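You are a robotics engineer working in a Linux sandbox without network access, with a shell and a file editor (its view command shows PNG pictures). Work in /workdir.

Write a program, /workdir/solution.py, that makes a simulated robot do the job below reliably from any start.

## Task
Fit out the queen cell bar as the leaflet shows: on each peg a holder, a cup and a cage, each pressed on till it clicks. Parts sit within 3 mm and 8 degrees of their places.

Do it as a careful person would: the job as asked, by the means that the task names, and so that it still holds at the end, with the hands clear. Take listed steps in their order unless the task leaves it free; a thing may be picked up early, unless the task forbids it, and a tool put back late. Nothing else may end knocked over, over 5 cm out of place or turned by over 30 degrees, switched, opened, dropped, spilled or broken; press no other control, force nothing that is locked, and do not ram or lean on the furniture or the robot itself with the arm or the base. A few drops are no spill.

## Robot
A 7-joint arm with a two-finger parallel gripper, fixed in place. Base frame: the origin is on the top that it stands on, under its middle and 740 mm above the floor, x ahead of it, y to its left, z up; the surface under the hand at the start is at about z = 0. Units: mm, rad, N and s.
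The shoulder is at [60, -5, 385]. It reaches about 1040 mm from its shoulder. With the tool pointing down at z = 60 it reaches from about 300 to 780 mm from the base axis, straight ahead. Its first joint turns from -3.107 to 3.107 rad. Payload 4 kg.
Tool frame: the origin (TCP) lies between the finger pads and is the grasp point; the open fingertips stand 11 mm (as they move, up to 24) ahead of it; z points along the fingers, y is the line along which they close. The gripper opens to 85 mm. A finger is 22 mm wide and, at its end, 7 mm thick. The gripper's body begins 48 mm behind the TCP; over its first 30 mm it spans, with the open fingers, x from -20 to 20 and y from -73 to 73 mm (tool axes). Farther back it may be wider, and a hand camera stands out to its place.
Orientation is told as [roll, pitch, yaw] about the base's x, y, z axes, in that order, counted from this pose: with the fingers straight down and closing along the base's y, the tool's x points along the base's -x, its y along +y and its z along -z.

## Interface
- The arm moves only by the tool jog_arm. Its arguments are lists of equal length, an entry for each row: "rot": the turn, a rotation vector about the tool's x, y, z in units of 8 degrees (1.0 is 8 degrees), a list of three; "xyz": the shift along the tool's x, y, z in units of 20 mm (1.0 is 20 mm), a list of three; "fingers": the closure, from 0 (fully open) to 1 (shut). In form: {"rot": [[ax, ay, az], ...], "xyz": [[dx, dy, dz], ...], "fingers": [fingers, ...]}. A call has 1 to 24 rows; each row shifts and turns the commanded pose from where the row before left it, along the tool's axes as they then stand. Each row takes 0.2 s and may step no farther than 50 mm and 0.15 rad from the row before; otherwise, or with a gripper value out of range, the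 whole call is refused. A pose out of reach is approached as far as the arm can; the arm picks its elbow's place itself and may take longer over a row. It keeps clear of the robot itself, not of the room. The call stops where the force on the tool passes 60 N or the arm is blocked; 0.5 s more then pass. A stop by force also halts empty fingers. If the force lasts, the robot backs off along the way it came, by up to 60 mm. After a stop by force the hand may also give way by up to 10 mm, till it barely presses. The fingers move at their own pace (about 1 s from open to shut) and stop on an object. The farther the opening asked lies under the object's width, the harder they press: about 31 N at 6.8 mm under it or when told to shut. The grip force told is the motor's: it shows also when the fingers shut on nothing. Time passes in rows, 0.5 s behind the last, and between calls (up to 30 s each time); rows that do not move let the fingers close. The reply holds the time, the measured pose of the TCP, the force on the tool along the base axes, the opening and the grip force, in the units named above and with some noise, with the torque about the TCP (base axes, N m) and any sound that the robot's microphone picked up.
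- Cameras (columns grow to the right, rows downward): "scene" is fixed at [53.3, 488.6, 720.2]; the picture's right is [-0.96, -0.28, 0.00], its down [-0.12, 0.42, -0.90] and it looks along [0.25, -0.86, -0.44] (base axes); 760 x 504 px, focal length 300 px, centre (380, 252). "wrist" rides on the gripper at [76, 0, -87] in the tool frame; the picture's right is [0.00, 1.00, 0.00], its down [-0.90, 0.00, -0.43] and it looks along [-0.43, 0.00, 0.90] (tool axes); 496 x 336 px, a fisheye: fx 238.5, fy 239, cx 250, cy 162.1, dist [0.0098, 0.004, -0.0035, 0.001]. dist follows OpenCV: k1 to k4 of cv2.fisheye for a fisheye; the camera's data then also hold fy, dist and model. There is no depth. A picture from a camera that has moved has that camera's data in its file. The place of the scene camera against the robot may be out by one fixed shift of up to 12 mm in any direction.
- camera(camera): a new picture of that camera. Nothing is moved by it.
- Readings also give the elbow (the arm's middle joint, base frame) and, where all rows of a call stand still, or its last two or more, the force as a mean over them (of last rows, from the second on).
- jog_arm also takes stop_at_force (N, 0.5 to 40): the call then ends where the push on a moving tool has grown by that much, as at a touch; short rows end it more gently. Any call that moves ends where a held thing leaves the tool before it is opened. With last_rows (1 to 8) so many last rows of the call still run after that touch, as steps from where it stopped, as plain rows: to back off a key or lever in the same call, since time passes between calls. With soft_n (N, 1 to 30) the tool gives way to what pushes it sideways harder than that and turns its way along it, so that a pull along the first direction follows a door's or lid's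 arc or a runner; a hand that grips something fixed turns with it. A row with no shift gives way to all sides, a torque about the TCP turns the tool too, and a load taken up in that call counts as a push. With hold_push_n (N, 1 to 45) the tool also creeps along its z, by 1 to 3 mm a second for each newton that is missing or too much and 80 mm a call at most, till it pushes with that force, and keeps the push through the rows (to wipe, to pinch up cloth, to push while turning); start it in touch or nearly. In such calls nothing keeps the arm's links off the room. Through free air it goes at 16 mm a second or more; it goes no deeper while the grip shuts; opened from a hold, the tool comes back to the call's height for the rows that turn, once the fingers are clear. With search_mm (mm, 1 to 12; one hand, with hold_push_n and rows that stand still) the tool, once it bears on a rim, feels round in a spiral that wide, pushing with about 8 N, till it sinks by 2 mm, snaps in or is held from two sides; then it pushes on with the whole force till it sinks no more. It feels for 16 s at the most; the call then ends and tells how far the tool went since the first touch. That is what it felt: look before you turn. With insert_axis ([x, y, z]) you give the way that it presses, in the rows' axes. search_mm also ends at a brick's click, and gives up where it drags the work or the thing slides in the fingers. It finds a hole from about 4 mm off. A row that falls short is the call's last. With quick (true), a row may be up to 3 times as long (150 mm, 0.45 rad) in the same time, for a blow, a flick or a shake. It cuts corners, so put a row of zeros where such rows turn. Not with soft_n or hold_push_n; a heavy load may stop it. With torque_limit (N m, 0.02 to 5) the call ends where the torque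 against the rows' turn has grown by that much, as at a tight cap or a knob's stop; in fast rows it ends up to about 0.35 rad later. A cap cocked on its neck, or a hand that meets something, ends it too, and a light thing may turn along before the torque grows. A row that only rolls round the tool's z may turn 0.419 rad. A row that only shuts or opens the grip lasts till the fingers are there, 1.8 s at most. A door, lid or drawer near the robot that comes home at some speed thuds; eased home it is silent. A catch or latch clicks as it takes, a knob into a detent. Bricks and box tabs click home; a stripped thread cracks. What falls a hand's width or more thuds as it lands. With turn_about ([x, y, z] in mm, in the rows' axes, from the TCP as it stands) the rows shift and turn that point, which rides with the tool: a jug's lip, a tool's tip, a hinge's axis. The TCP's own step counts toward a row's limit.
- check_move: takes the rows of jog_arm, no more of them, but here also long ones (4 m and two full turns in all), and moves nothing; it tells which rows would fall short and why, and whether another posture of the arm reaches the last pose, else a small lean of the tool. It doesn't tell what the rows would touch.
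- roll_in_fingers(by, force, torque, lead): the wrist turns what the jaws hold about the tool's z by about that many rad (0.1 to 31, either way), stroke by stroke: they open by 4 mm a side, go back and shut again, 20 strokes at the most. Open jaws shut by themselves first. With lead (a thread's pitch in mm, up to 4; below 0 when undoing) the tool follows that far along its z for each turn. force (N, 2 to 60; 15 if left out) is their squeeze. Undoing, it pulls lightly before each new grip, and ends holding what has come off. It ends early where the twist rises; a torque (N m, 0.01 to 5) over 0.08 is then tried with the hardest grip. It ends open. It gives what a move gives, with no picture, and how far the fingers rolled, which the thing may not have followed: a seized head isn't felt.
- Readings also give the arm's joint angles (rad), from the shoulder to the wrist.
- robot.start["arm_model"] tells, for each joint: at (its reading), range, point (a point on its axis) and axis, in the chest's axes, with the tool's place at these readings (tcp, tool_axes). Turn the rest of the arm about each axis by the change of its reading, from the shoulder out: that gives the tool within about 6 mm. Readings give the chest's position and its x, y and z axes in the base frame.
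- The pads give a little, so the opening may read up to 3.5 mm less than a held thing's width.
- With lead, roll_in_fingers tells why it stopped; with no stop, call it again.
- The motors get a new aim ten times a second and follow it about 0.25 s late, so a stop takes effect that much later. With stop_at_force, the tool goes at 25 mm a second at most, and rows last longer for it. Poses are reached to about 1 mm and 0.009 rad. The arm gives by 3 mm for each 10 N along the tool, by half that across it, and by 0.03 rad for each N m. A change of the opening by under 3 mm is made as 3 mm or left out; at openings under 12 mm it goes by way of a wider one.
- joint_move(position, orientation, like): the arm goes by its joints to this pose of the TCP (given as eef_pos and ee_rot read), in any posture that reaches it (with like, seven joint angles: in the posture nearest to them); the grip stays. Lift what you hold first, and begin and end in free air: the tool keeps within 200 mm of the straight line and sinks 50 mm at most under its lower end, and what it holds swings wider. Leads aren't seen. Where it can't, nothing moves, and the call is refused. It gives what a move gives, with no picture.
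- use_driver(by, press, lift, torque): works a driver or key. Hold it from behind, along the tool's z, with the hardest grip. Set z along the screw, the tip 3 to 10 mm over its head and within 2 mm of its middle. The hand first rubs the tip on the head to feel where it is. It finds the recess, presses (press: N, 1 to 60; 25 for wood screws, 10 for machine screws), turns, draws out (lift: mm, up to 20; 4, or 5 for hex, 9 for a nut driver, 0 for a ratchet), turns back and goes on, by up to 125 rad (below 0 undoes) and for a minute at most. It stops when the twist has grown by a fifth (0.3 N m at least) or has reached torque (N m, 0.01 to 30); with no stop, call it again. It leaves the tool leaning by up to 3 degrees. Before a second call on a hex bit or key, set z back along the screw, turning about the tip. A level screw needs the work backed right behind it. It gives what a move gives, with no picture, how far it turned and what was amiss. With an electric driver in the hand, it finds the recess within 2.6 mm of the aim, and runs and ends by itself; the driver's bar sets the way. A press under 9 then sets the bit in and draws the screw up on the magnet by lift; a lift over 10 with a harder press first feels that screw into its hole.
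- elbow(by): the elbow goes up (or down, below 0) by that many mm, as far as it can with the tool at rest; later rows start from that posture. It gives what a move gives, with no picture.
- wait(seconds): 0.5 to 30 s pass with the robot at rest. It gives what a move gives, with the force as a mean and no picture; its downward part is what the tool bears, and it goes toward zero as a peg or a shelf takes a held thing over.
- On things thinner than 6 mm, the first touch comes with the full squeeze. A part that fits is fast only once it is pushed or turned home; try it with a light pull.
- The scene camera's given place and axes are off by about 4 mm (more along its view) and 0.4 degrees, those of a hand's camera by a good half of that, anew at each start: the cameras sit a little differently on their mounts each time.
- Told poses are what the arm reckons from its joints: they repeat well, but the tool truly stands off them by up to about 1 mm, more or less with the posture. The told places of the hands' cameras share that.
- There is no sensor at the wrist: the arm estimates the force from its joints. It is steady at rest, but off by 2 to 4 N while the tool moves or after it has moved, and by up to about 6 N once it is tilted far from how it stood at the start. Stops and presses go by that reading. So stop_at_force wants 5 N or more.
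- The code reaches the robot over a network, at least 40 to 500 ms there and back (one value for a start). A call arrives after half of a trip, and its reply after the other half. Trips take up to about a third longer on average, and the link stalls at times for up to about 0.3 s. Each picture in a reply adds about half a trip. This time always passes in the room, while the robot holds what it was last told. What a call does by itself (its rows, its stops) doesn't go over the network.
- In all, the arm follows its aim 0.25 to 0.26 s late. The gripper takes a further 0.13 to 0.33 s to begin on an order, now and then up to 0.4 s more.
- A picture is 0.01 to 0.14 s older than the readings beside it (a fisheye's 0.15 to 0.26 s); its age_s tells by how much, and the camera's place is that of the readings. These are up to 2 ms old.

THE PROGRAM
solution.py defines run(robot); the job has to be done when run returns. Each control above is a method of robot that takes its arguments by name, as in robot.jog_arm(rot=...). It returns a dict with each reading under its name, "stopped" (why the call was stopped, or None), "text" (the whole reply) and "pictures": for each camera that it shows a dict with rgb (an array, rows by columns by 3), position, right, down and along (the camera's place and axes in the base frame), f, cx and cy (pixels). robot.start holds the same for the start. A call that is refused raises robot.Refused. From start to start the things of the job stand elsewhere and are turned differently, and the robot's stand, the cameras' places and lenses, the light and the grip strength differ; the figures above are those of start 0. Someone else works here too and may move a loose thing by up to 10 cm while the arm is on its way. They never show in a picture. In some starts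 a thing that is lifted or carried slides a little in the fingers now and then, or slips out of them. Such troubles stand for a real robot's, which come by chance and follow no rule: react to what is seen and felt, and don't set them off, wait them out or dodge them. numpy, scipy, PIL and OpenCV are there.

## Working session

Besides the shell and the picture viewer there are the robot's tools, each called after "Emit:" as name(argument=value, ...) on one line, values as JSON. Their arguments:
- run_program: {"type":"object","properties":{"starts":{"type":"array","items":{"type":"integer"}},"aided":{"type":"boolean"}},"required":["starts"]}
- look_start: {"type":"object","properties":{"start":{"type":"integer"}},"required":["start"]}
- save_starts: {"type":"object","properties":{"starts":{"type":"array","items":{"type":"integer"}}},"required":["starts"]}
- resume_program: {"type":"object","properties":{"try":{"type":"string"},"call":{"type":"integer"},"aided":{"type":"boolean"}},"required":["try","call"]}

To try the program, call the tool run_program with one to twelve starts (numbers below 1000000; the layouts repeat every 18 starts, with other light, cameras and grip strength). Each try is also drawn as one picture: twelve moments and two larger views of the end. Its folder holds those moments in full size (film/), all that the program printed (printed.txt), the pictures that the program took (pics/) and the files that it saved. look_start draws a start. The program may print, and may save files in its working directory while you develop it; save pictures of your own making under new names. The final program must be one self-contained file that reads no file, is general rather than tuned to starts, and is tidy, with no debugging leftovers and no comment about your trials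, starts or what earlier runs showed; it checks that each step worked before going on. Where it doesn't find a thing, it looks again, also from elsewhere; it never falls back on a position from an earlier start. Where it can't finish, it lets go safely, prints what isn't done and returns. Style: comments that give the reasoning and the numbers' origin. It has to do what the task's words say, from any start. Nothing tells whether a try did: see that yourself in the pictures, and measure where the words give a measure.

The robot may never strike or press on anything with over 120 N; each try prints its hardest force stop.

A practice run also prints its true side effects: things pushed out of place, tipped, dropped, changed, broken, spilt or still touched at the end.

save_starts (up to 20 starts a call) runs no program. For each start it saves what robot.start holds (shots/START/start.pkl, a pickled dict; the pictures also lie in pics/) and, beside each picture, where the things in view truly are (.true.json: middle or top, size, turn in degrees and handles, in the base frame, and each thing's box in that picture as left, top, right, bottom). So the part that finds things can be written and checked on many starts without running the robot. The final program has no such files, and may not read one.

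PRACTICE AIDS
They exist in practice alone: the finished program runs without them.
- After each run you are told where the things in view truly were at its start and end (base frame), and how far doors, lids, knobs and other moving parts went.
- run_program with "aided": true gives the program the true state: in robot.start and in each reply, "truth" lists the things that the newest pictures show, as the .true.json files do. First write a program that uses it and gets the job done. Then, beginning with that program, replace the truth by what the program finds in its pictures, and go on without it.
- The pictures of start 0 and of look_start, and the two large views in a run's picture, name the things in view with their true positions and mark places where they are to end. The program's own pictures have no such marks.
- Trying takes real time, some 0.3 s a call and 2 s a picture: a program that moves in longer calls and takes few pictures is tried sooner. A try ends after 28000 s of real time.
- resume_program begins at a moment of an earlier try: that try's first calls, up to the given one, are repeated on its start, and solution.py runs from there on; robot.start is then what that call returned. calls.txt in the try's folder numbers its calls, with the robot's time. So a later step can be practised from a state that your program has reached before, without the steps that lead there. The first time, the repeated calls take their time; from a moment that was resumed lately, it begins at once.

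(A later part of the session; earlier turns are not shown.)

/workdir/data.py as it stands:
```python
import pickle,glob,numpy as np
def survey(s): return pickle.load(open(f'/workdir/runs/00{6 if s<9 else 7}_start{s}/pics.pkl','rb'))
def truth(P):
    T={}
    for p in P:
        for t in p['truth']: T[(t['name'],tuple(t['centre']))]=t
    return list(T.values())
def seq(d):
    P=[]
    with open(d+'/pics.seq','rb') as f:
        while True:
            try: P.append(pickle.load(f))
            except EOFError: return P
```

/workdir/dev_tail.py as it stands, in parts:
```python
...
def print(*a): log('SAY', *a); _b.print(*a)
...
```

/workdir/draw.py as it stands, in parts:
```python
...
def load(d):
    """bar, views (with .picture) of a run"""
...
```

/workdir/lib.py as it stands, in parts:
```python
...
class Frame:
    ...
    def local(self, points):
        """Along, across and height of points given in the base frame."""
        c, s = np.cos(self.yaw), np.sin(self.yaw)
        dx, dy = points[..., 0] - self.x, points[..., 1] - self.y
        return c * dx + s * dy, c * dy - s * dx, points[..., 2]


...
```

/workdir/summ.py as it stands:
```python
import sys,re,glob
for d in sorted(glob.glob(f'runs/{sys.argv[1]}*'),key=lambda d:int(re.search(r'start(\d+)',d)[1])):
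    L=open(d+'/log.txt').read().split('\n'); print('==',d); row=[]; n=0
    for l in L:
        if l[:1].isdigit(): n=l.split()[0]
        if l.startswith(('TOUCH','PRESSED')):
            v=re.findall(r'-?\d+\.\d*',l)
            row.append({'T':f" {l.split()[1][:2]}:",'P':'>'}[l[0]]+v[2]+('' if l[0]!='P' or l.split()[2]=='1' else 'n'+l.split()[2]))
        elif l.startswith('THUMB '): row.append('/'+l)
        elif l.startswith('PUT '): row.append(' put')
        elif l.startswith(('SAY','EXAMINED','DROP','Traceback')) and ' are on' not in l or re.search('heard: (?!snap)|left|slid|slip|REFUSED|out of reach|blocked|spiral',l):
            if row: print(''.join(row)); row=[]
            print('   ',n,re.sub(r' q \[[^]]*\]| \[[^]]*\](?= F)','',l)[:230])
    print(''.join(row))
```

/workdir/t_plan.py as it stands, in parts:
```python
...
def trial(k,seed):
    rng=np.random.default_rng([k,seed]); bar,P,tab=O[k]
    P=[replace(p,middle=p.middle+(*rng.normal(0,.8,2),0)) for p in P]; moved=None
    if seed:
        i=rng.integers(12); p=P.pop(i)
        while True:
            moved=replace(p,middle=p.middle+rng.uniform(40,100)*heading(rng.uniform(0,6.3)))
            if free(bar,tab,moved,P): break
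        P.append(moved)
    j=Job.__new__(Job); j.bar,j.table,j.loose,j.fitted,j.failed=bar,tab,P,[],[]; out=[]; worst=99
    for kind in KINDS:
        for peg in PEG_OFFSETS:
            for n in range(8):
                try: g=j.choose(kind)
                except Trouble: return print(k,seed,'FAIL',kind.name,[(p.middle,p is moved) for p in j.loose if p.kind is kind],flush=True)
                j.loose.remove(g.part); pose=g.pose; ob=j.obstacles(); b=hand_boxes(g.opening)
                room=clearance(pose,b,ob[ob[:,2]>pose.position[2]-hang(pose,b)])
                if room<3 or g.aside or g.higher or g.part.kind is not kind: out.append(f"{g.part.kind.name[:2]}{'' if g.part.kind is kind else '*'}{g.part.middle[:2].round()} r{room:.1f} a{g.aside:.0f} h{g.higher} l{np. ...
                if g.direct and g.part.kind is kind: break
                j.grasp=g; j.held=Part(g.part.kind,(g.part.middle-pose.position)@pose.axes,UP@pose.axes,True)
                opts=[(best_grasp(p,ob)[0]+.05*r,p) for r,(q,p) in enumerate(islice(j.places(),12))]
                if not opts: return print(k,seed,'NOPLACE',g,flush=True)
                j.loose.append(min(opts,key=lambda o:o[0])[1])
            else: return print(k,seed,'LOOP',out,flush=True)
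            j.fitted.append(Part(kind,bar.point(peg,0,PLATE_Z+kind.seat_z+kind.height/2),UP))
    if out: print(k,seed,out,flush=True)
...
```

```bash
cd /workdir && cat src/j_job.py; cat build.sh dev_tail.py
```

```text
# ----------------------------------------------------------------------------------------------- the job

# Places to look from: along and across the bar, height, quarter turns from the bar's direction, lean.
# The high ones show all the table round the bar twice or more; the low ones show the nails from three sides.
OVER_BAR = (-20, 0, 300, 0, 0)
FIRST_ROUND = ((-170, 0, 240, 0, 0), (-130, 50, 260, -1, 0), (-30, 10, 120, -1, 0), (130, 50, 260, -1, 0),
               (220, 0, 260, 0, 0.4), (20, 0, 120, 0, 0), (-60, 0, 120, 0, 0), (30, -10, 120, 1, 0),
               (130, -50, 260, 1, 0), (-130, -50, 260, 1, 0))
HIGH_ROUND = (OVER_BAR, *(viewpoint for viewpoint in FIRST_ROUND if viewpoint[2] > 200))
WIDE_ROUND = ((-170, 170, 160, 1, 0), (0, 190, 160, 1, 0.3), (160, 160, 160, 0.5, 0.3), (0, -10, 130, 1, 0),
              (200, -60, 160, -0.5, 0.3), (70, -60, 160, -1, 0), (0, 10, 130, -1, 0), (-110, -60, 160, -1, 0))


class Job:
    def __init__(self, robot):
        self.robot = robot
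        self.arm = Arm(robot)
        camera = View(robot.start["pictures"]["wrist"])
        self.tool = ((self.arm.pose.position - camera.position) @ camera.axes, camera.axes.T @ self.arm.axes)
        self.mount = np.zeros(6)
        self.bar = self.table = None
        self.loose, self.fitted = [], []
        self.held = None        # the part in the hand, in the tool frame
        self.grasp = None       # how it was taken
        self.grip_view = None   # and how it looked then
        self.failed = []        # the poses of grasps that came to nothing

    # ---- looking

    def look(self):
        return HandView(self.robot.camera(camera="wrist")["pictures"]["wrist"], self.mount, self.tool, self.arm.gap)

    def viewpoint(self, along, across, z, quarters, lean):
        return Pose(self.bar.point(along, across, z), self.bar.yaw + quarters * np.pi / 2, lean)

    def look_from(self, poses):
        views = []
        for pose in map(within_reach, poses):
            if self.table:
                self.travel(pose, opening=85)
            else:
                self.arm.move(pose, rest=3)
            views.append(self.look())
        return views

    def locate_bar(self):
        """Find the bar roughly in the scene picture or else from above, then to a millimetre with the hand camera."""
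        arm, high = self.arm, 390.0     # well over the leaflet
        anywhere = (Frame(450, 130, 0), 450, np.radians(np.arange(-90, 90, 4)), 3.0)
        arm.move(arm.aim.at_height(high))
        bar = find_bar(View(self.robot.camera(camera="scene")["pictures"]["scene"]), *anywhere)
        above = (bar or anywhere[0]).point(0, 0, high)
        arm.move(Pose(above, arm.aim.yaw + azimuth(above) - azimuth(arm.aim.position)))
        arm.swing_to(Pose(above, azimuth(above)))
        self.bar = bar or find_bar(self.look(), *anywhere)
        for viewpoint in (OVER_BAR, (-40, 0, 220, 0, 0)) if self.bar else ():
            view, = self.look_from([self.viewpoint(*viewpoint)])
            bar = find_bar(view, self.bar, 50, np.radians(np.arange(-8, 8.1, 1)), 1.0)
            if bar:
                self.bar = bar
                return view
        raise Trouble("the bar is not in sight")

    def first_survey(self):
        views = [self.locate_bar()]
        for shift in (0, 20):
            views += self.look_from(self.viewpoint(*point).shifted(shift * np.ones(3)) for point in FIRST_ROUND)
            calibration = calibrate([view for view in views if view.position[2] < 250], self.bar)
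            if calibration:
                break
        else:
            raise Trouble("the nails on the bar can't be made out")
        self.bar, self.mount = calibration
        for view in views:
            view.set_mount(self.mount)
        self.survey(views)

    def survey(self, views):
        """Map the table and the loose parts from these views, and from more if a part is missing."""
        self.map_table(views)
        if any(map(self.missing, KINDS)):
            self.map_table(views + self.look_from(self.viewpoint(*point) for point in WIDE_ROUND))

    def map_table(self, views):
        scans = [Scan(view, self.bar, self.fitted) for view in views]
        before, self.loose = self.loose, []
        for part in find_parts(scans, self.bar):
            if self.missing(part.kind):
                # At first the parts stand as they were laid out. One that turns up later may have tumbled.
                part.sure = self.table is None and part.ready
                same = (old for old in before if old.kind is part.kind and np.linalg.norm(old.middle - part.middle) < 5)
                self.loose.append(next(same, part))
        self.table = TableMap(scans, self.bar, self.loose)

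    def missing(self, kind):
        return len(PEG_OFFSETS) - sum(part.kind is kind for part in self.loose + self.fitted)

    def others(self, part):
        return [other for other in self.loose + self.fitted if other is not part]

    def examine(self, part):
        """Look closely from three sides how a part rests."""
        yaws = azimuth(part.middle) + np.array([-1.9, 0, 1.9])
        above = within_reach(Pose(part.middle, 0).at_height(100)).position
        views = self.look_from(Pose(above + 50 * heading(yaw), yaw) for yaw in yaws)
        self.loose.remove(part)
        scans = [Scan(view, self.bar, self.loose + self.fitted) for view in views]
        for aslant in (False, True):
            part = resting_part(scans, self.bar, part.kind, part.middle, aslant)
        if evidence(scans, part) < 0.2:
            raise Trouble(f"the {part.kind.name} is not where it seemed to be")
        self.loose.append(replace(part, sure=True))

    def check_unmoved(self, view, parts):
        """A part that someone has moved could be anywhere, also in the hand's way."""
        scan = Scan(view, self.bar, self.fitted)
        for part in parts:
            if scan.shows(part) < -0.7:
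                self.loose.remove(part)
                raise Trouble(f"a {part.kind.name} is not where it was")

    # ---- moving

    def obstacles(self, but=None):
        return np.vstack([self.table.obstacles] + [rim for part in self.others(but) for rim in part.rims()])

    def travel(self, goal, opening=None):
        """Go up and across to above the goal, high enough for a cage anywhere and for all that is on the way."""
        arm, start, obstacles = self.arm, self.arm.aim, self.obstacles()
        opening = opening or arm.opening
        boxes = np.vstack([hand_boxes(arm.gap), hand_boxes(opening)])
        if self.held:
            x, y, z = np.vstack(self.held.rims()).T
            boxes = np.vstack([boxes, (x.min(), x.max(), 0, y.max(), z.max())])
        z = CAGE.height + 12 + max(hang(pose, boxes) for pose in poses_along(route(start, goal, 0), 40))
        while z < 400 and any(clearance(pose, boxes, obstacles) < 11 for pose in poses_along(route(start, goal, z), 10)):
            z += 10
        if opening != arm.opening and start.position[2] < z - 15:       # the fingers may still be among things
            arm.move(start.at_height(z))
        arm.opening = opening
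        arm.move(*route(start, goal, z), step=25 if self.held else 40, rest=3)
        arm.settle(tolerance=2)

    # ---- taking and putting down

    def choose(self, kind):
        """The best grasp of a part of this kind, unless another has to be cleared away first."""
        on_bar = [part for part in self.loose if part.middle[2] > PLATE_Z + 3]
        wanted = [part for part in self.loose if part.kind is kind]
        in_the_way = [part for part in self.loose if any(part.gap_to(other) < 50 for other in wanted)]
        for parts in (on_bar, wanted, in_the_way):
            options = [best_grasp(part, self.obstacles(but=part), self.failed) for part in parts]
            _, grasp = min(options, key=lambda option: option[0], default=(0, None))
            if grasp:
                return grasp
        raise Trouble(f"no {kind.name} is in sight and within reach")

    def take(self, grasp):
        arm, part, name = self.arm, grasp.part, grasp.part.kind.name
        self.travel(grasp.pose, grasp.opening)
        view = self.look()
        self.check_unmoved(view, [other for other in self.loose if other is not part])
        self.loose.remove(part)
        scan = Scan(view, self.bar, self.others(part))
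        seen = best_fit([scan], [best_fit([scan], [part], 10, 1)], 2, 0.25)
        if scan.shows(seen) > 0.25:     # else it is half hidden from here, and the earlier views knew better
            grasp.part = seen
        if scan.shows(grasp.part) < -0.2 or np.linalg.norm(grasp.part.middle - part.middle) > 9:
            raise Trouble(f"the {name} is not where it was")
        part, pose = grasp.part, grasp.pose
        self.failed.append(pose)
        arm.move(pose.at_height(arm.aim.position[2]))
        arm.lower(pose.position[2], step=5)
        if arm.height > pose.position[2] + 3:
            raise Trouble(f"the fingers met something on the way to the {name}")
        arm.settle()
        # Down here the hand's shade blurs the part's edges, so this look only tells whether it is still there.
        if Scan(self.look(), self.bar, self.others(part)).shows(part) < -0.2:
            raise Trouble(f"the {name} is not between the fingers")
        arm.set_fingers(0)
        # An upright part's width reads the same within 0.8 mm. A fallen one only has to be got hold of.
        if abs(arm.gap - grasp.width) > 1.5 if part.ready else arm.gap < 5:
            arm.set_fingers(grasp.opening)
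            raise Trouble(f"the fingers did not get the {name} as they should")
        self.failed.pop()
        self.held = Part(part.kind, (part.middle - arm.pose.position) @ arm.axes * (1, 0, 1), part.axis @ arm.axes,
                         sure=part.ready)
        self.grasp, self.grip_view = grasp, self.look()

    def places(self):
        """Poses in which the held part can be put down, each with the part as it will then rest."""
        held, grasp, obstacles = self.held, self.grasp, self.obstacles()
        boxes = hand_boxes(grasp.opening)
        for spot in self.table.free_spots(self.bar, self.loose):
            # The steep lean of a quarter turn folds the elbow up to its limit, unless the arm is well stretched.
            if grasp.tip and np.linalg.norm((spot - SHOULDER)[:2]) < 560:
                continue
            for yaw in azimuth(spot) + np.radians([0, 30, -30, 70, -70, 110, -110, 150, -150]):
                pose = Pose(spot, yaw, grasp.lean + grasp.tip)
                drop = -(np.vstack(held.rims()) @ pose.axes[2]).min()
                part = Part(held.kind, spot + (drop + pose.axes[2] @ held.middle) * UP, pose.axes @ held.axis)
                pose = pose.shifted(-pose.axes @ held.middle).at_height(max(drop, hang(pose, boxes)))
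                if reachable(pose) and reachable(pose.shifted(120 * UP)) and clearance(pose, boxes, obstacles) > 20:
                    stands = abs(part.axis[2]) > 0.9        # from a slight tilt it rights itself
                    yield pose, replace(part, axis=np.sign(part.axis[2]) * UP, sure=held.sure) if stands else part

    def put_down(self):
        """Put the held part on a free spot from which it can be taken in a better way."""
        arm, obstacles = self.arm, self.obstacles()
        options = [(best_grasp(part, obstacles)[0] + 0.05 * rank, pose, part)
                   for rank, (pose, part) in enumerate(islice(self.places(), 80))]
        _, pose, part = min(options, key=lambda option: option[0], default=(0, self.grasp.pose, self.grasp.part))
        self.travel(pose)
        self.check_unmoved(self.look(), self.loose)
        arm.lower(pose.position[2] + 8, step=5)
        arm.lower(pose.position[2] - 4)
        if arm.height > pose.position[2] + 15:
            self.table.block(part.middle)
            raise Trouble(f"something is in the way where the {part.kind.name} was to be put down")
        arm.set_fingers(self.grasp.opening)
        self.held = None
        self.loose.append(part)

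    # ---- fitting

    def press(self, free, lowest, snaps):
        """Push on in steps of 5 N till the part snaps. `free` is the force that was read in free air."""
        arm = self.arm
        aim, touch = arm.aim, arm.pose.position
        for _ in range(12):
            # Push fits take 24 N at most. After the snap, 15 N make sure that the part is right down.
            if arm.force[2] - free > (15 if arm.snaps > snaps else 28) or arm.height < lowest:
                break
            # Under load the arm also gives way sideways; steering against that keeps the push straight.
            arm.move(arm.aim.shifted(-5 * UP / STIFFNESS + (touch - arm.pose.position) * (0.7, 0.7, 0)), step=1)
        # A slight push is kept till the fingers are open, as a few newtons of pull would undo the snap.
        arm.move(aim.at_height(arm.height - 3 / STIFFNESS[2]), step=3)

    def press_on(self, seat):
        """Carry the held part to its seat and press it on. True if it snapped home."""
        arm, kind, snaps = self.arm, seat.kind, self.arm.snaps
        home = Pose(seat.middle, self.bar.yaw)
        home = home.shifted(-home.axes @ self.held.middle)
        rim = home.position[2] + kind.stroke
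        self.travel(home)
        arm.move(home.at_height(rim + 12), step=20, rest=2)
        arm.settle()
        if arm.gap < 5 or has_slid(self.held, self.grip_view, self.look()):
            raise Trouble(f"the {kind.name} has slid in the fingers")
        free = arm.force[2]
        arm.lower(home.position[2] - 2)
        # A part that is off by more than its chamfer stops on the rim, and has to feel for the way in.
        if -1.3 < arm.height - rim < 3:
            arm.feel_in()
        if -1.3 < arm.height - rim:
            raise Trouble(f"the {kind.name} does not go on")
        self.press(free, home.position[2] - 1.5, snaps)
        arm.set_fingers(self.grasp.opening + 4)
        self.held = None
        arm.move(self.over(seat), step=20)
        return arm.snaps > snaps

    def over(self, seat):
        """The pose in which the fingertips just clear a part that stands on the rim of this seat."""
        return Pose(seat.at(seat.kind.height + seat.kind.stroke + 8 + fingertip(0)), self.bar.yaw)

    def thumb(self, seat):
        """Feel with the shut fingertips for a part that sits loosely on this seat, and press it. True if it snapped."""
        arm, snaps = self.arm, self.arm.snaps
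        top = seat.at(seat.kind.height)[2] + fingertip(0)
        self.travel(self.over(seat))
        arm.set_fingers(0)
        arm.settle()
        free = arm.force[2]
        arm.lower(top - 4)
        proud = arm.height - top
        if -2.5 < proud < seat.kind.stroke - 1.5:
            self.press(free, top - 2.5, snaps)
        arm.move(self.over(seat), step=10)
        if arm.snaps == snaps and proud > -2.5:         # it sits crooked, and has to come off again
            self.loose.append(replace(seat, middle=seat.middle + proud * UP, sure=True))
        return arm.snaps > snaps

    def advance(self, seat):
        """Take one step toward filling a seat. True when its part is home."""
        for part in self.loose:
            if part.kind is seat.kind and not part.sure:
                self.examine(part)
                return False
        # A part that is nowhere on the table may have slipped from the fingers right on to its seat.
        if self.missing(seat.kind) and self.thumb(seat):
            return True
        self.take(self.choose(seat.kind))
        if self.grasp.direct and self.held.kind is seat.kind:
            return self.press_on(seat)
        self.put_down()
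        return False

    def free_hand(self):
        """Put down what is still held: on a free spot, or failing that on whatever is under the hand."""
        for _ in range(3):
            if self.held is None or self.arm.gap < 5:
                self.held = None
                return
            self.held.sure = False
            try:
                return self.put_down()
            except Trouble as trouble:
                print(trouble)
        self.held = None
        self.arm.lower(0, step=5)
        self.arm.set_fingers(self.grasp.opening)

    def fill(self, seat):
        troubles = 0
        for _ in range(24):     # one that has landed upside down takes about ten steps
            try:
                if self.advance(seat):
                    self.fitted.append(seat)
                    return
            except Trouble as trouble:
                troubles += 1
                if troubles > 6:
                    raise
                print(f"{trouble}; looking again")
                self.free_hand()
                self.survey(self.look_from(self.viewpoint(*point) for point in HIGH_ROUND))
        raise Trouble(f"no {seat.kind.name} would go on")

    def fit_out(self):
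        self.first_survey()
        # The pegs are filled away from the robot, so that the camera never stands over a fitted cage.
        for kind in KINDS:
            for peg in PEG_OFFSETS:
                self.fill(Part(kind, self.bar.point(peg, 0, PLATE_Z + kind.seat_z + kind.height / 2), UP))

    def withdraw(self):
        """End with the hand empty and clear, and with a last check by ear and by eye."""
        if self.table:
            self.free_hand()
            view, = self.look_from([self.viewpoint(0, 60, 200, -1, 0)])
            scan = Scan(view, self.bar, [])
            if self.arm.snaps < len(self.fitted) or any(scan.shows(p) < 0.1 for p in self.fitted if p.kind is CAGE):
                raise Trouble("a part that was fitted seems to have come loose")


def run(robot):
    job = Job(robot)
    for step in (job.fit_out, job.withdraw):
        try:
            step()
        except (Trouble, robot.Refused) as trouble:
            print(f"Not done: {trouble}")
    for kind in KINDS:
        print(f"{sum(part.kind is kind for part in job.fitted)} of {len(PEG_OFFSETS)} {kind.name}s are on")
#!/bin/bash
# build.sh -> lib.py (clean program); build.sh dev [extra] -> solution.py with logging; build.sh final -> clean solution.py
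cd /workdir; cat src/[a-y]_*.py > lib.py
if [ "$1" = dev ]; then cat lib.py dev_tail.py $2 > solution.py; fi
if [ "$1" = final ]; then cp lib.py solution.py; fi


# ======================= DEV ONLY
import pickle as _pickle, traceback as _tb, builtins as _b, sys as _sys
np.set_printoptions(precision=1, suppress=True, linewidth=220)
def log(*a):
    with open('log.txt', 'a') as f: _b.print(*a, file=f)
class Spy:
    def __init__(s, r): s.r = r; s.start = r.start; s.Refused = r.Refused; s.n = 0; s.k = 0; s.last = r.start; s.truth = r.start.get('truth') or []
    def __getattr__(s, name):
        def call(**kw):
            s.n += 1
            who = '>'.join(f.name for f in _tb.extract_stack()[-10:-1] if f.name not in ('jog', 'try_move', 'run', '<module>', 'main', '_run0', '_run_code', '_run_module_as_main', 'move', 'fit_out', 'fill', 'advance', 'w', 'lower'))
            try: r = getattr(s.r, name)(**kw)
            except s.Refused as e: log(s.n, name, 'REFUSED', e); raise
            if r.get('truth'): s.truth = r['truth']
            if name == 'camera':
                p = dict(r['pictures'][kw['camera']]); l = s.last
                p['tcp'] = (np.array(l['eef_pos']), Rotation.from_euler('xyz', l['ee_rot']).as_matrix() @ np.diag([-1., 1, -1])); p['opening'] = l['opening']; p['truth'] = r.get('truth'); p['who'] = who; p['call'] = s.n
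                with open('pics.seq', 'ab') as f: _pickle.dump(p, f)
                near = [(t['name'], t['centre'], t['tilt'], t['foot_top_z']) for t in r.get('truth') or [] if np.hypot(*(np.array(t['centre']) - l['eef_pos'])[:2]) < 28]
                log(s.n, who, 'PIC', s.k, near); s.k += 1
            elif 'eef_pos' in r:
                s.last = r
                skip = ('time', 'eef_pos', 'ee_rot', 'wrist_force', 'torque', 'opening', 'finger_force', 'joint angles', 'elbow:', 'joints allow', 'chest', 'mean force')
                log(s.n, who, len(kw.get('xyz', ())), f"t{r['time']:.0f}", r['eef_pos'], r['ee_rot'], 'F', r['wrist_force'], 'o', r['opening'], r['finger_force'], 'q', np.array(r['joint angles']), ' | '.join(l for l in r['text'].split('\n') if not l.startswith(skip)))
            else: log(s.n, name, r['text'].replace('\n', ' | '))
            return r
        return call
Part.__repr__ = lambda p: f"{p.kind.name}{p.middle}{(p.axis*10).round(1)}{'S' if p.sure else ''}"
Grasp.__repr__ = lambda g: f"G({g.part} {np.degrees([g.yaw, g.lean, g.tip])} {g.aside} {'E' if g.endwise else ''})"
def _wrap(cls, name, before=None, after=None):
    f = getattr(cls, name)
    def w(s, *a, **k):
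        if before: before(s, *a)
        r = f(s, *a, **k)
        if after: after(s, r, *a)
        return r
    setattr(cls, name, w)
def _cal(s, r, *a):
    log('MAP', s.table.leaflet, s.loose)
    _pickle.dump(((s.bar.x, s.bar.y, s.bar.yaw), s.mount, s.tool), open('cal.pkl', 'wb'))
_wrap(Job, 'map_table', after=_cal)
_wrap(Job, 'examine', lambda s, p: log('EXAMINE', p), lambda s, r, p: log('EXAMINED', s.loose[-1]))
_wrap(Job, 'take', lambda s, g: log('TAKE', g), lambda s, r, g: log('HELD', g.part, s.held))
_wrap(Job, 'put_down', after=lambda s, r: log('PUT', s.loose[-1]))
def _seat(s, seat): s._seat = seat
def _off(s):
    m = s.arm.pose.position + s.arm.axes @ s.held.middle if s.held else s.arm.pose.position - (24 + s._seat.kind.height / 2) * UP
    return (m - s._seat.middle) @ turn(s.bar.yaw * UP)
_wrap(Job, 'press_on', _seat); _wrap(Job, 'thumb', _seat, lambda s, r, seat: log('THUMB', r))
_wrap(Job, 'press', lambda s, *a: log('TOUCH', s._seat.kind.name, _off(s)), lambda s, r, f, l, n: log('PRESSED', s._seat.kind.name, s.arm.snaps - n, _off(s)))
def print(*a): log('SAY', *a); _b.print(*a)
_run0 = globals().get('run')
def run(robot):
    global SPY
    SPY = Spy(robot)
    try: globals().get('experiment', _run0)(SPY)
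    except Exception: log(_tb.format_exc()); raise
```

```bash
cd /workdir && ./build.sh && sed -i 's/P=\[replace(p,middle=p.middle+(\*rng.normal(0,.8,2),0)) for p in P\]/P=[replace(p,kind={K.name:K for K in KINDS}[p.kind.name],middle=p.middle+(*rng.normal(0,.8,2),0)) for p in P]/' t_plan.py && time OMP_NUM_THREADS=1 timeout 560 python t_plan.py 0
```

```text
10 0 ['ho[660. -18.] r8.3 a4 h0.0 l0']
14 0 ['cu[320.  -1.] r20.5 a4 h0.0 l0']
real	0m51.055s
user	0m49.556s
sys	0m1.389s
```

```bash
cd /workdir && (OMP_NUM_THREADS=1 timeout 560 python t_plan.py 1 2 3 4 5 6 7 8 > tmp/p1.txt 2>&1 &  OMP_NUM_THREADS=1 timeout 560 python t_plan.py 11 12 13 14 15 16 17 18 > tmp/p2.txt 2>&1; wait); cat tmp/p1.txt tmp/p2.txt | cut -c1-220
```

```text
3 1 ['ho[530. 533.] r14.2 a-4 h0.0 l0']
4 1 ['ho[640. -37.] r7.3 a8 h0.0 l0', 'cu[770. -73.] r100.0 a-4 h0.0 l0']
13 1 ['ho[510.   2.] r8.5 a4 h0.0 l0']
14 1 ['cu[321.   0.] r22.4 a4 h0.0 l0']
15 1 ['ho[630. 424.] r98.5 a-4 h0.0 l0']
2 2 FAIL cage [(array([117.52, -76.8 ,  36.  ]), True)]
4 2 ['cu[770. -73.] r100.0 a-4 h0.0 l0']
12 2 ['ho[643. 407.] r76.3 a-4 h0.0 l0']
13 2 ['ca*[268. 109.] r57.0 a0 h0.0 l-10']
14 2 ['cu[320.  -1.] r33.7 a4 h0.0 l0']
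15 2 ['ho[630. 424.] r45.0 a-4 h0.0 l0']
17 2 ['cu[461. 254.] r6.3 a4 h0.0 l0']
10 3 ['ho[660. -17.] r8.1 a4 h0.0 l0']
14 3 ['cu[321.  -1.] r23.1 a4 h0.0 l0']
15 3 ['ho[629. 424.] r40.4 a-4 h0.0 l0']
3 4 ['cu[503. 555.] r84.4 a-4 h0.0 l0']
4 4 ['cu[770. -74.] r100.0 a-4 h0.0 l0']
5 4 ['ca*[461. 214.] r32.2 a0 h0.0 l0', 'ca*[491. 290.] r100.0 a0 h0.0 l0']
12 4 ['ho[643. 407.] r73.5 a-4 h0.0 l0']
14 4 ['cu[320.  -1.] r23.0 a4 h0.0 l0']
15 4 ['ho[630. 425.] r98.5 a-4 h0.0 l0']
6 5 ['cu[414.  -1.] r6.4 a8 h0.0 l0']
13 5 ['ho[512.   2.] r8.3 a4 h0.0 l0']
14 5 ['cu[322.  -1.] r23.6 a4 h0.0 l0']
11 6 ['cu[291.  52.] r7.5 a0 h2.5 l-10']
14 6 ['ho[427. -34.] r5.4 a-4 h0.0 l0', 'cu[321.  -2.] r22.7 a4 h0.0 l0']
3 7 ['ho[531. 532.] r17.9 a-4 h0.0 l0']
12 7 ['ho[641. 408.] r76.2 a-4 h0.0 l0']
14 7 ['cu[319.  -1.] r21.2 a4 h0.0 l0']
10 8 ['ho[662. -18.] r5.2 a4 h0.0 l0']
12 8 ['ho[643. 407.] r64.0 a-4 h0.0 l0']
14 8 ['cu[318.  -1.] r21.4 a4 h0.0 l0']
0 11 ['ho[774. -10.] r89.3 a-4 h0.0 l0']
14 11 ['cu[318.  -1.] r10.7 a4 h0.0 l0']
0 12 FAIL holder [(array([ 764.58, -242.89,   10.  ]), True)]
4 12 ['ho[772.  41.] r63.0 a-4 h0.0 l0', 'cu[769. -73.] r100.0 a-4 h0.0 l0']
12 12 ['ho[642. 406.] r75.3 a-4 h0.0 l0']
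13 12 ['ho[510.   2.] r8.1 a4 h0.0 l0', 'cu[293.  85.] r6.7 a0 h2.5 l-10']
14 12 ['cu[320.  -2.] r21.9 a4 h0.0 l0']
15 12 ['ho[630. 424.] r98.9 a-4 h0.0 l0']
4 13 ['cu[769. -72.] r100.0 a-4 h0.0 l0']
12 13 ['ho[642. 408.] r76.7 a-4 h0.0 l0']
13 13 ['ho[510.   3.] r8.2 a4 h0.0 l0']
14 13 ['cu[320.  -0.] r22.2 a4 h0.0 l0']
0 14 ['cu[362. 122.] r7.6 a-8 h0.0 l0']
4 14 ['cu[769. -72.] r100.0 a-4 h0.0 l0']
10 14 ['ho[660. -18.] r8.4 a4 h0.0 l0']
12 14 ['ca*[300. 132.] r32.8 a0 h0.0 l0']
13 14 ['ho[510.   2.] r8.6 a4 h0.0 l0']
14 14 ['cu[321.  -1.] r22.9 a4 h0.0 l0']
5 15 ['cu[ 408. -116.] r5.3 a4 h0.0 l0']
12 15 ['ho[643. 406.] r74.9 a-4 h0.0 l0']
14 15 ['cu[320.  -2.] r22.3 a4 h0.0 l0']
15 15 ['ho[629. 424.] r100.0 a-4 h0.0 l0']
0 16 ['cu[418. 112.] r3.6 a8 h0.0 l0']
12 16 ['ho[642. 407.] r75.4 a-4 h0.0 l0']
13 16 ['ho[511.   3.] r8.2 a4 h0.0 l0']
14 16 ['cu[319.  -1.] r14.2 a4 h0.0 l0']
4 17 ['cu[770. -73.] r100.0 a-4 h0.0 l0']
11 17 ['ho[559. -46.] r7.9 a-8 h0.0 l0']
14 17 ['cu[319.  -0.] r21.1 a4 h0.0 l0']
3 18 ['ho[531. 531.] r14.3 a-4 h0.0 l0', 'ca*[265. 227.] r16.1 a0 h0.0 l0']
4 18 ['cu[769. -73.] r100.0 a-4 h0.0 l0']
8 18 ['ca*[326. -50.] r56.6 a0 h0.0 l0']
12 18 ['ho[642. 407.] r76.2 a-4 h0.0 l0']
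14 18 ['cu[321.  -2.] r21.2 a4 h0.0 l0']
```

```bash
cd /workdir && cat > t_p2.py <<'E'
from draw import *
O=pickle.load(open('maps.pkl','rb'))
bar,P,tab=O[0]
p=np.array([764.58,-242.89,10.])
print(bar,tab.leaflet,tab.leaflet.local(p),bar.local(p))
bar,P,tab=O[2]
print(bar,[ (q.kind.name,q.middle) for q in P if q.middle[0]<300])
E
python t_p2.py; grep -h "moved\|shifted" -r runs/*/printed.txt | head -5; ls runs/026_start28; cat x16.py
```

```text
Frame(x=np.float64(500.2580063391018), y=np.float64(64.28605316666474), yaw=np.float64(-0.0018993533404494125)) Frame(x=np.float64(487.95166305051083), y=np.float64(-161.12147535637138), yaw=np.float64(0.06981317007977318)) (np.float64(270.2506002815727), np.float64(-100.8659579505665), array(10.)) (np.float64(264.904952396441), np.float64(-306.6734585316455), array(10.))
Frame(x=np.float64(450.3051819810623), y=np.float64(-34.44760027287197), yaw=np.float64(0.0026381344900145488)) [('cage', array([249., -59.,  36.])), ('cage', array([164., -41.,  36.]))]
cal.pkl
calls.txt
film
film.png
log.txt
pics
pics.seq
printed.txt
solution.py

class Dropper(Spy):
    """opens the fingers in mid-travel now and then, and words the reply as the robot would"""
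    def jog_arm(s, **kw):
        call = Spy.__getattr__(s, 'jog_arm'); job = s.job
        names = [f.name for f in _tb.extract_stack()]
        n = len(kw['xyz'])
        if job.held and 'travel' in names and 'settle' not in names and n > 8 and len(job.fitted) in s.todo:
            s.todo.remove(len(job.fitted))
            k = int(s.rng.integers(max(2, n // 3), n - 3)); m = min(n, k + 4)
            f = [1.0] * k + [1 - (s.last['opening'] + 9) / 85] * (m - k)
            call(xyz=kw['xyz'][:m], rot=kw['rot'][:m], fingers=f)
            r = dict(call(xyz=[[0, 0, 0]] * 3, rot=[[0, 0, 0]] * 3, fingers=[1.0] * 3))
            log('DROP', job.held.kind.name, r['eef_pos'])
            r['stopped'] = 'left'; r['text'] += ' the held thing left the tool'
            return r
        return call(**kw)
def run(robot):
    global SPY, Job
    SPY = Dropper(robot); SPY.rng = np.random.default_rng(int(abs(robot.start['eef_pos'][0] * 10)) + SEED)
    SPY.todo = [int(4 * k + SPY.rng.integers(4)) for k in range(3)]
    _wrap(Job, '__init__', after=lambda s, r, *a: setattr(SPY, 'job', s))
    try: _run0(SPY)
    except Exception: log(_tb.format_exc()); raise
SEED = 1
```

```bash
cd /workdir && ./build.sh dev
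```

```text
(no output)
```

Emit:
run_program(starts=[28,14,12,4], aided=true)

```text
start 28: the program ran to its end; ended at 497 s after 284 calls; force stops 0; side effects: none; picture: runs/027_start28/film.png
truly, at the start (base frame, mm): cup holder middle [661.0, -17.0, 10.0], turned 138.0 degrees; cell cup middle [330.0, 24.0, 9.0], turned -122.0 degrees; roller cage middle [346.0, -153.0, 36.0], turned -54.0 degrees; cup holder middle [729.0, 10.0, 10.0], turned -148.0 degrees; cell cup middle [530.0, 111.0, 9.0], turned -38.0 degrees; roller cage middle [426.0, -116.0, 36.0], turned 58.0 degrees; cup holder middle [672.0, 69.0, 10.0], turned 17.0 degrees; cell cup middle [413.0, -26.0, 9.0], turned -56.0 degrees; roller cage middle [596.0, -62.0, 36.0], turned -17.0 degrees; cup holder middle [770.0, -86.0, 10.0], turned -179.0 degrees; cell cup middle [444.0, 188.0, 9.0], turned -150.0 degrees; roller cage middle [496.0, -40.0, 36.0], turned -79.0 degrees; cell bar leaflet middle [579.0, -304.0, 133.0], turned 176.0 degrees
truly, at the end (base frame, mm): roller cage middle [581.0, 15.0, 76.0], turned -26.0 degrees; roller cage middle [527.0, 15.0, 76.0], turned 75.0 degrees; roller cage middle [419.0, 15.0, 76.0], turned -11.0 degrees; roller cage middle [473.0, 15.0, 76.0], turned -73.0 degrees; cell bar leaflet middle [579.0, -304.0, 133.0], turned 176.0 degrees
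4 of 4 holders are on
4 of 4 cups are on
4 of 4 cages are on

start 14: the program ran to its end; ended at 594 s after 300 calls; force stops 0; side effects: none; picture: runs/027_start14/film.png
truly, at the start (base frame, mm): cup holder middle [427.0, -33.0, 10.0], turned 84.0 degrees; cell cup middle [790.0, 87.0, 9.0], turned 55.0 degrees; roller cage middle [360.0, 312.0, 36.0], turned -172.0 degrees; cup holder middle [580.0, 337.0, 10.0], turned -165.0 degrees; cell cup middle [455.0, 266.0, 9.0], turned 128.0 degrees; roller cage middle [313.0, -84.0, 36.0], turned -69.0 degrees; cup holder middle [723.0, 92.0, 10.0], turned -23.0 degrees; cell cup middle [320.0, -1.0, 9.0], turned -131.0 degrees; roller cage middle [471.0, 189.0, 36.0], turned -110.0 degrees; cup holder middle [791.0, 198.0, 10.0], turned -86.0 degrees; cell cup middle [291.0, 180.0, 9.0], turned 174.0 degrees; roller cage middle [417.0, 52.0, 36.0], turned 161.0 degrees
truly, at the end (base frame, mm): roller cage middle [473.0, 115.0, 76.0], turned 142.0 degrees; roller cage middle [527.0, 115.0, 76.0], turned -61.0 degrees; roller cage middle [419.0, 115.0, 76.0], turned -134.0 degrees; roller cage middle [581.0, 115.0, 76.0], turned 112.0 degrees; cell bar leaflet middle [618.0, -208.0, 133.0], turned 169.0 degrees
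4 of 4 holders are on
4 of 4 cups are on
4 of 4 cages are on

start 12: the program ran to its end; ended at 580 s after 298 calls; force stops 0; side effects: none; picture: runs/027_start12/film.png
truly, at the start (base frame, mm): cup holder middle [394.0, 517.0, 10.0], turned -118.0 degrees; cell cup middle [547.0, 277.0, 9.0], turned -145.0 degrees; roller cage middle [361.0, 184.0, 36.0], turned 112.0 degrees; cup holder middle [426.0, 276.0, 10.0], turned 74.0 degrees; cell cup middle [577.0, 325.0, 9.0], turned -48.0 degrees; roller cage middle [407.0, 210.0, 36.0], turned 174.0 degrees; cup holder middle [642.0, 407.0, 10.0], turned 150.0 degrees; cell cup middle [265.0, 115.0, 9.0], turned 38.0 degrees; roller cage middle [390.0, 134.0, 36.0], turned 149.0 degrees; cup holder middle [326.0, 569.0, 10.0], turned -107.0 degrees; cell cup middle [199.0, 69.0, 9.0], turned 38.0 degrees; roller cage middle [235.0, 204.0, 36.0], turned -127.0 degrees
truly, at the end (base frame, mm): roller cage middle [436.0, 386.0, 76.0], turned 107.0 degrees; roller cage middle [359.0, 310.0, 76.0], turned -172.0 degrees; roller cage middle [397.0, 348.0, 76.0], turned -149.0 degrees; roller cage middle [321.0, 272.0, 76.0], turned -131.0 degrees; cell bar leaflet middle [567.0, 76.0, 133.0], turned -140.0 degrees
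4 of 4 holders are on
4 of 4 cups are on
4 of 4 cages are on

start 4: the program ran to its end; ended at 528 s after 310 calls; force stops 0; side effects: none; picture: runs/027_start4/film.png
truly, at the start (base frame, mm): cup holder middle [627.0, -116.0, 10.0], turned 78.0 degrees; roller cage middle [308.0, 39.0, 36.0], turned 12.0 degrees; cup holder middle [544.0, -70.0, 10.0], turned 54.0 degrees; cell cup middle [336.0, -99.0, 9.0], turned 53.0 degrees; roller cage middle [521.0, 101.0, 36.0], turned -174.0 degrees; cup holder middle [690.0, 79.0, 10.0], turned -142.0 degrees; cell cup middle [608.0, -37.0, 9.0], turned -100.0 degrees; roller cage middle [283.0, -130.0, 36.0], turned 31.0 degrees; cup holder middle [717.0, -7.0, 10.0], turned 27.0 degrees; cell cup middle [526.0, -124.0, 9.0], turned 178.0 degrees; roller cage middle [470.0, -118.0, 36.0], turned -29.0 degrees; cell bar leaflet middle [513.0, -315.0, 133.0], turned 178.0 degrees; grafting tool middle [99.0, -260.0, 4.0], turned -156.0 degrees
truly, at the end (base frame, mm): roller cage middle [581.0, 15.0, 76.0], turned -9.0 degrees; roller cage middle [419.0, 15.0, 76.0], turned 173.0 degrees; roller cage middle [527.0, 15.0, 76.0], turned 62.0 degrees; roller cage middle [473.0, 15.0, 76.0], turned -15.0 degrees; cell bar leaflet middle [513.0, -315.0, 133.0], turned 178.0 degrees
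4 of 4 holders are on
4 of 4 cups are on
4 of 4 cages are on
```

```bash
cd /workdir; python summ.py 027 | cut -c1-260 | head -60
```

```text
== runs/027_start4
 ho:5.9>-0.1 ho:6.>0.1 ho:6.1>0. ho:6.1>-1.5 cu:1.5>-0.8 cu:1.4>-0.9 put cu:1.7>-0.3 cu:1.1>-1.3 ca:1.2>-0.2 ca:1.6>-0.3 put ca:1.3>-0.2 put ca:1.3>0.1
== runs/027_start12
 ho:6.>0.5 ho:6.1>0.2 ho:6.6>0.2 ho:6.3>-0. cu:1.3>-0. cu:1.2>-0.3 put cu:1.3>-0.2 put cu:1.3>0.2 ca:1.>-0.1 ca:1.2>0.1 ca:1.4>0.1 ca:1.1>-0.1
== runs/027_start14
 ho:6.3>0.1 ho:5.8>0. ho:6.3>-0.1 put ho:6.6>0.4 cu:1.4>-0. cu:1.5>0.2 cu:1.2>-0.2 put cu:1.3>-0.2 ca:1.1>-0.2 ca:1.5>0.2 ca:1.3>0.1 ca:1.4>0.2
== runs/027_start28
 ho:6.2>-0.1 ho:6.1>-0.2 ho:5.9>0. put ho:6.2>-0.1 cu:1.2>-0.1 cu:1.4>0. cu:1.4>-0.3 cu:1.3>-1.1 ca:1.4>0.3 ca:0.9>-0.3 ca:1.5>0.2 ca:1.3>0.1
```

View /workdir/runs/027_start28/film.png

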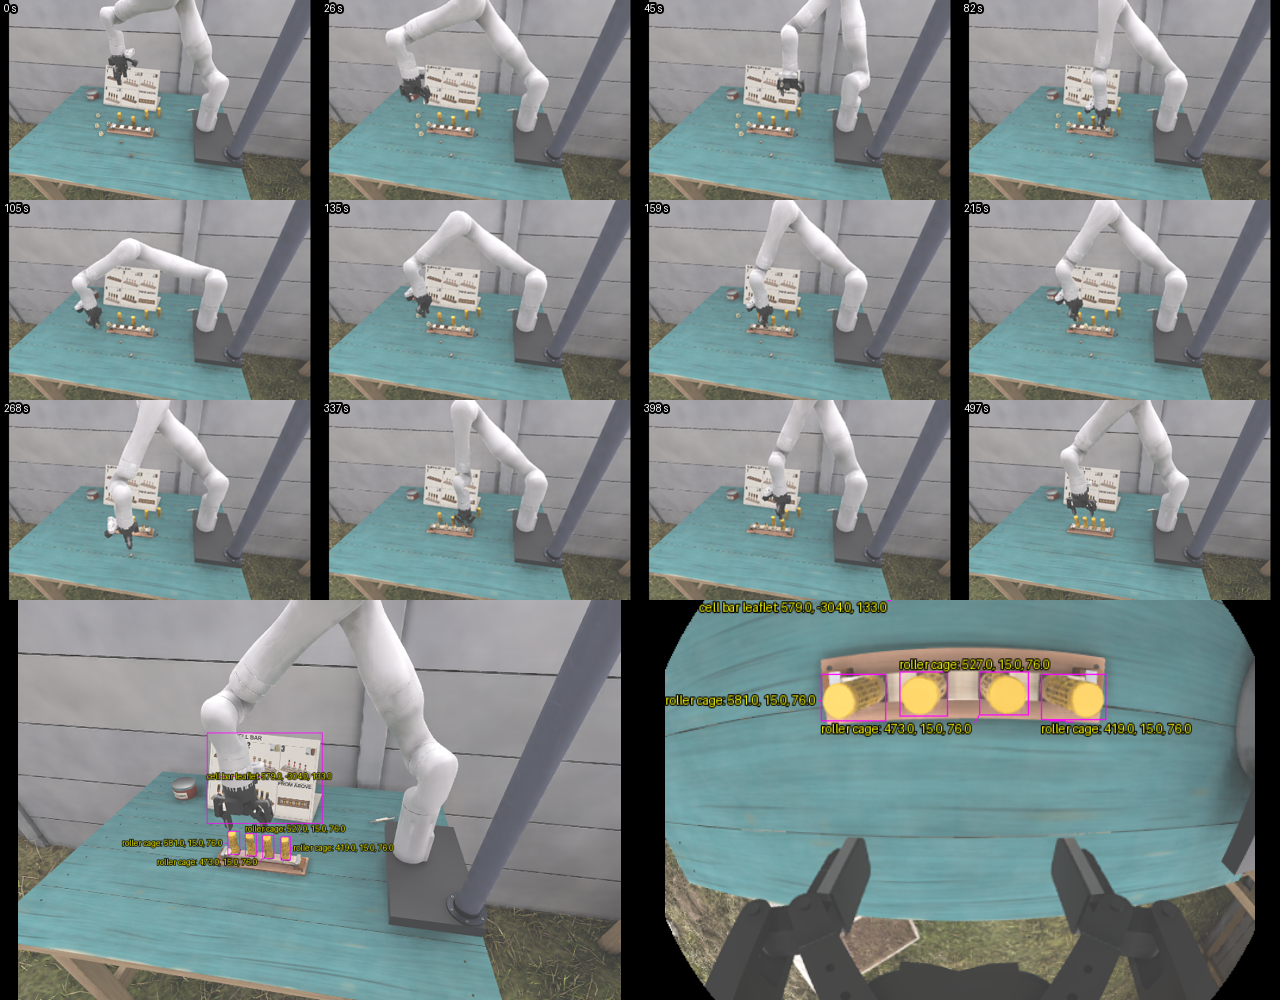

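```bash
cd /workdir && sed -i 's/^SEED = 1/SEED = 2/' x16.py && ./build.sh dev x16.py
```

```text
(no output)
```

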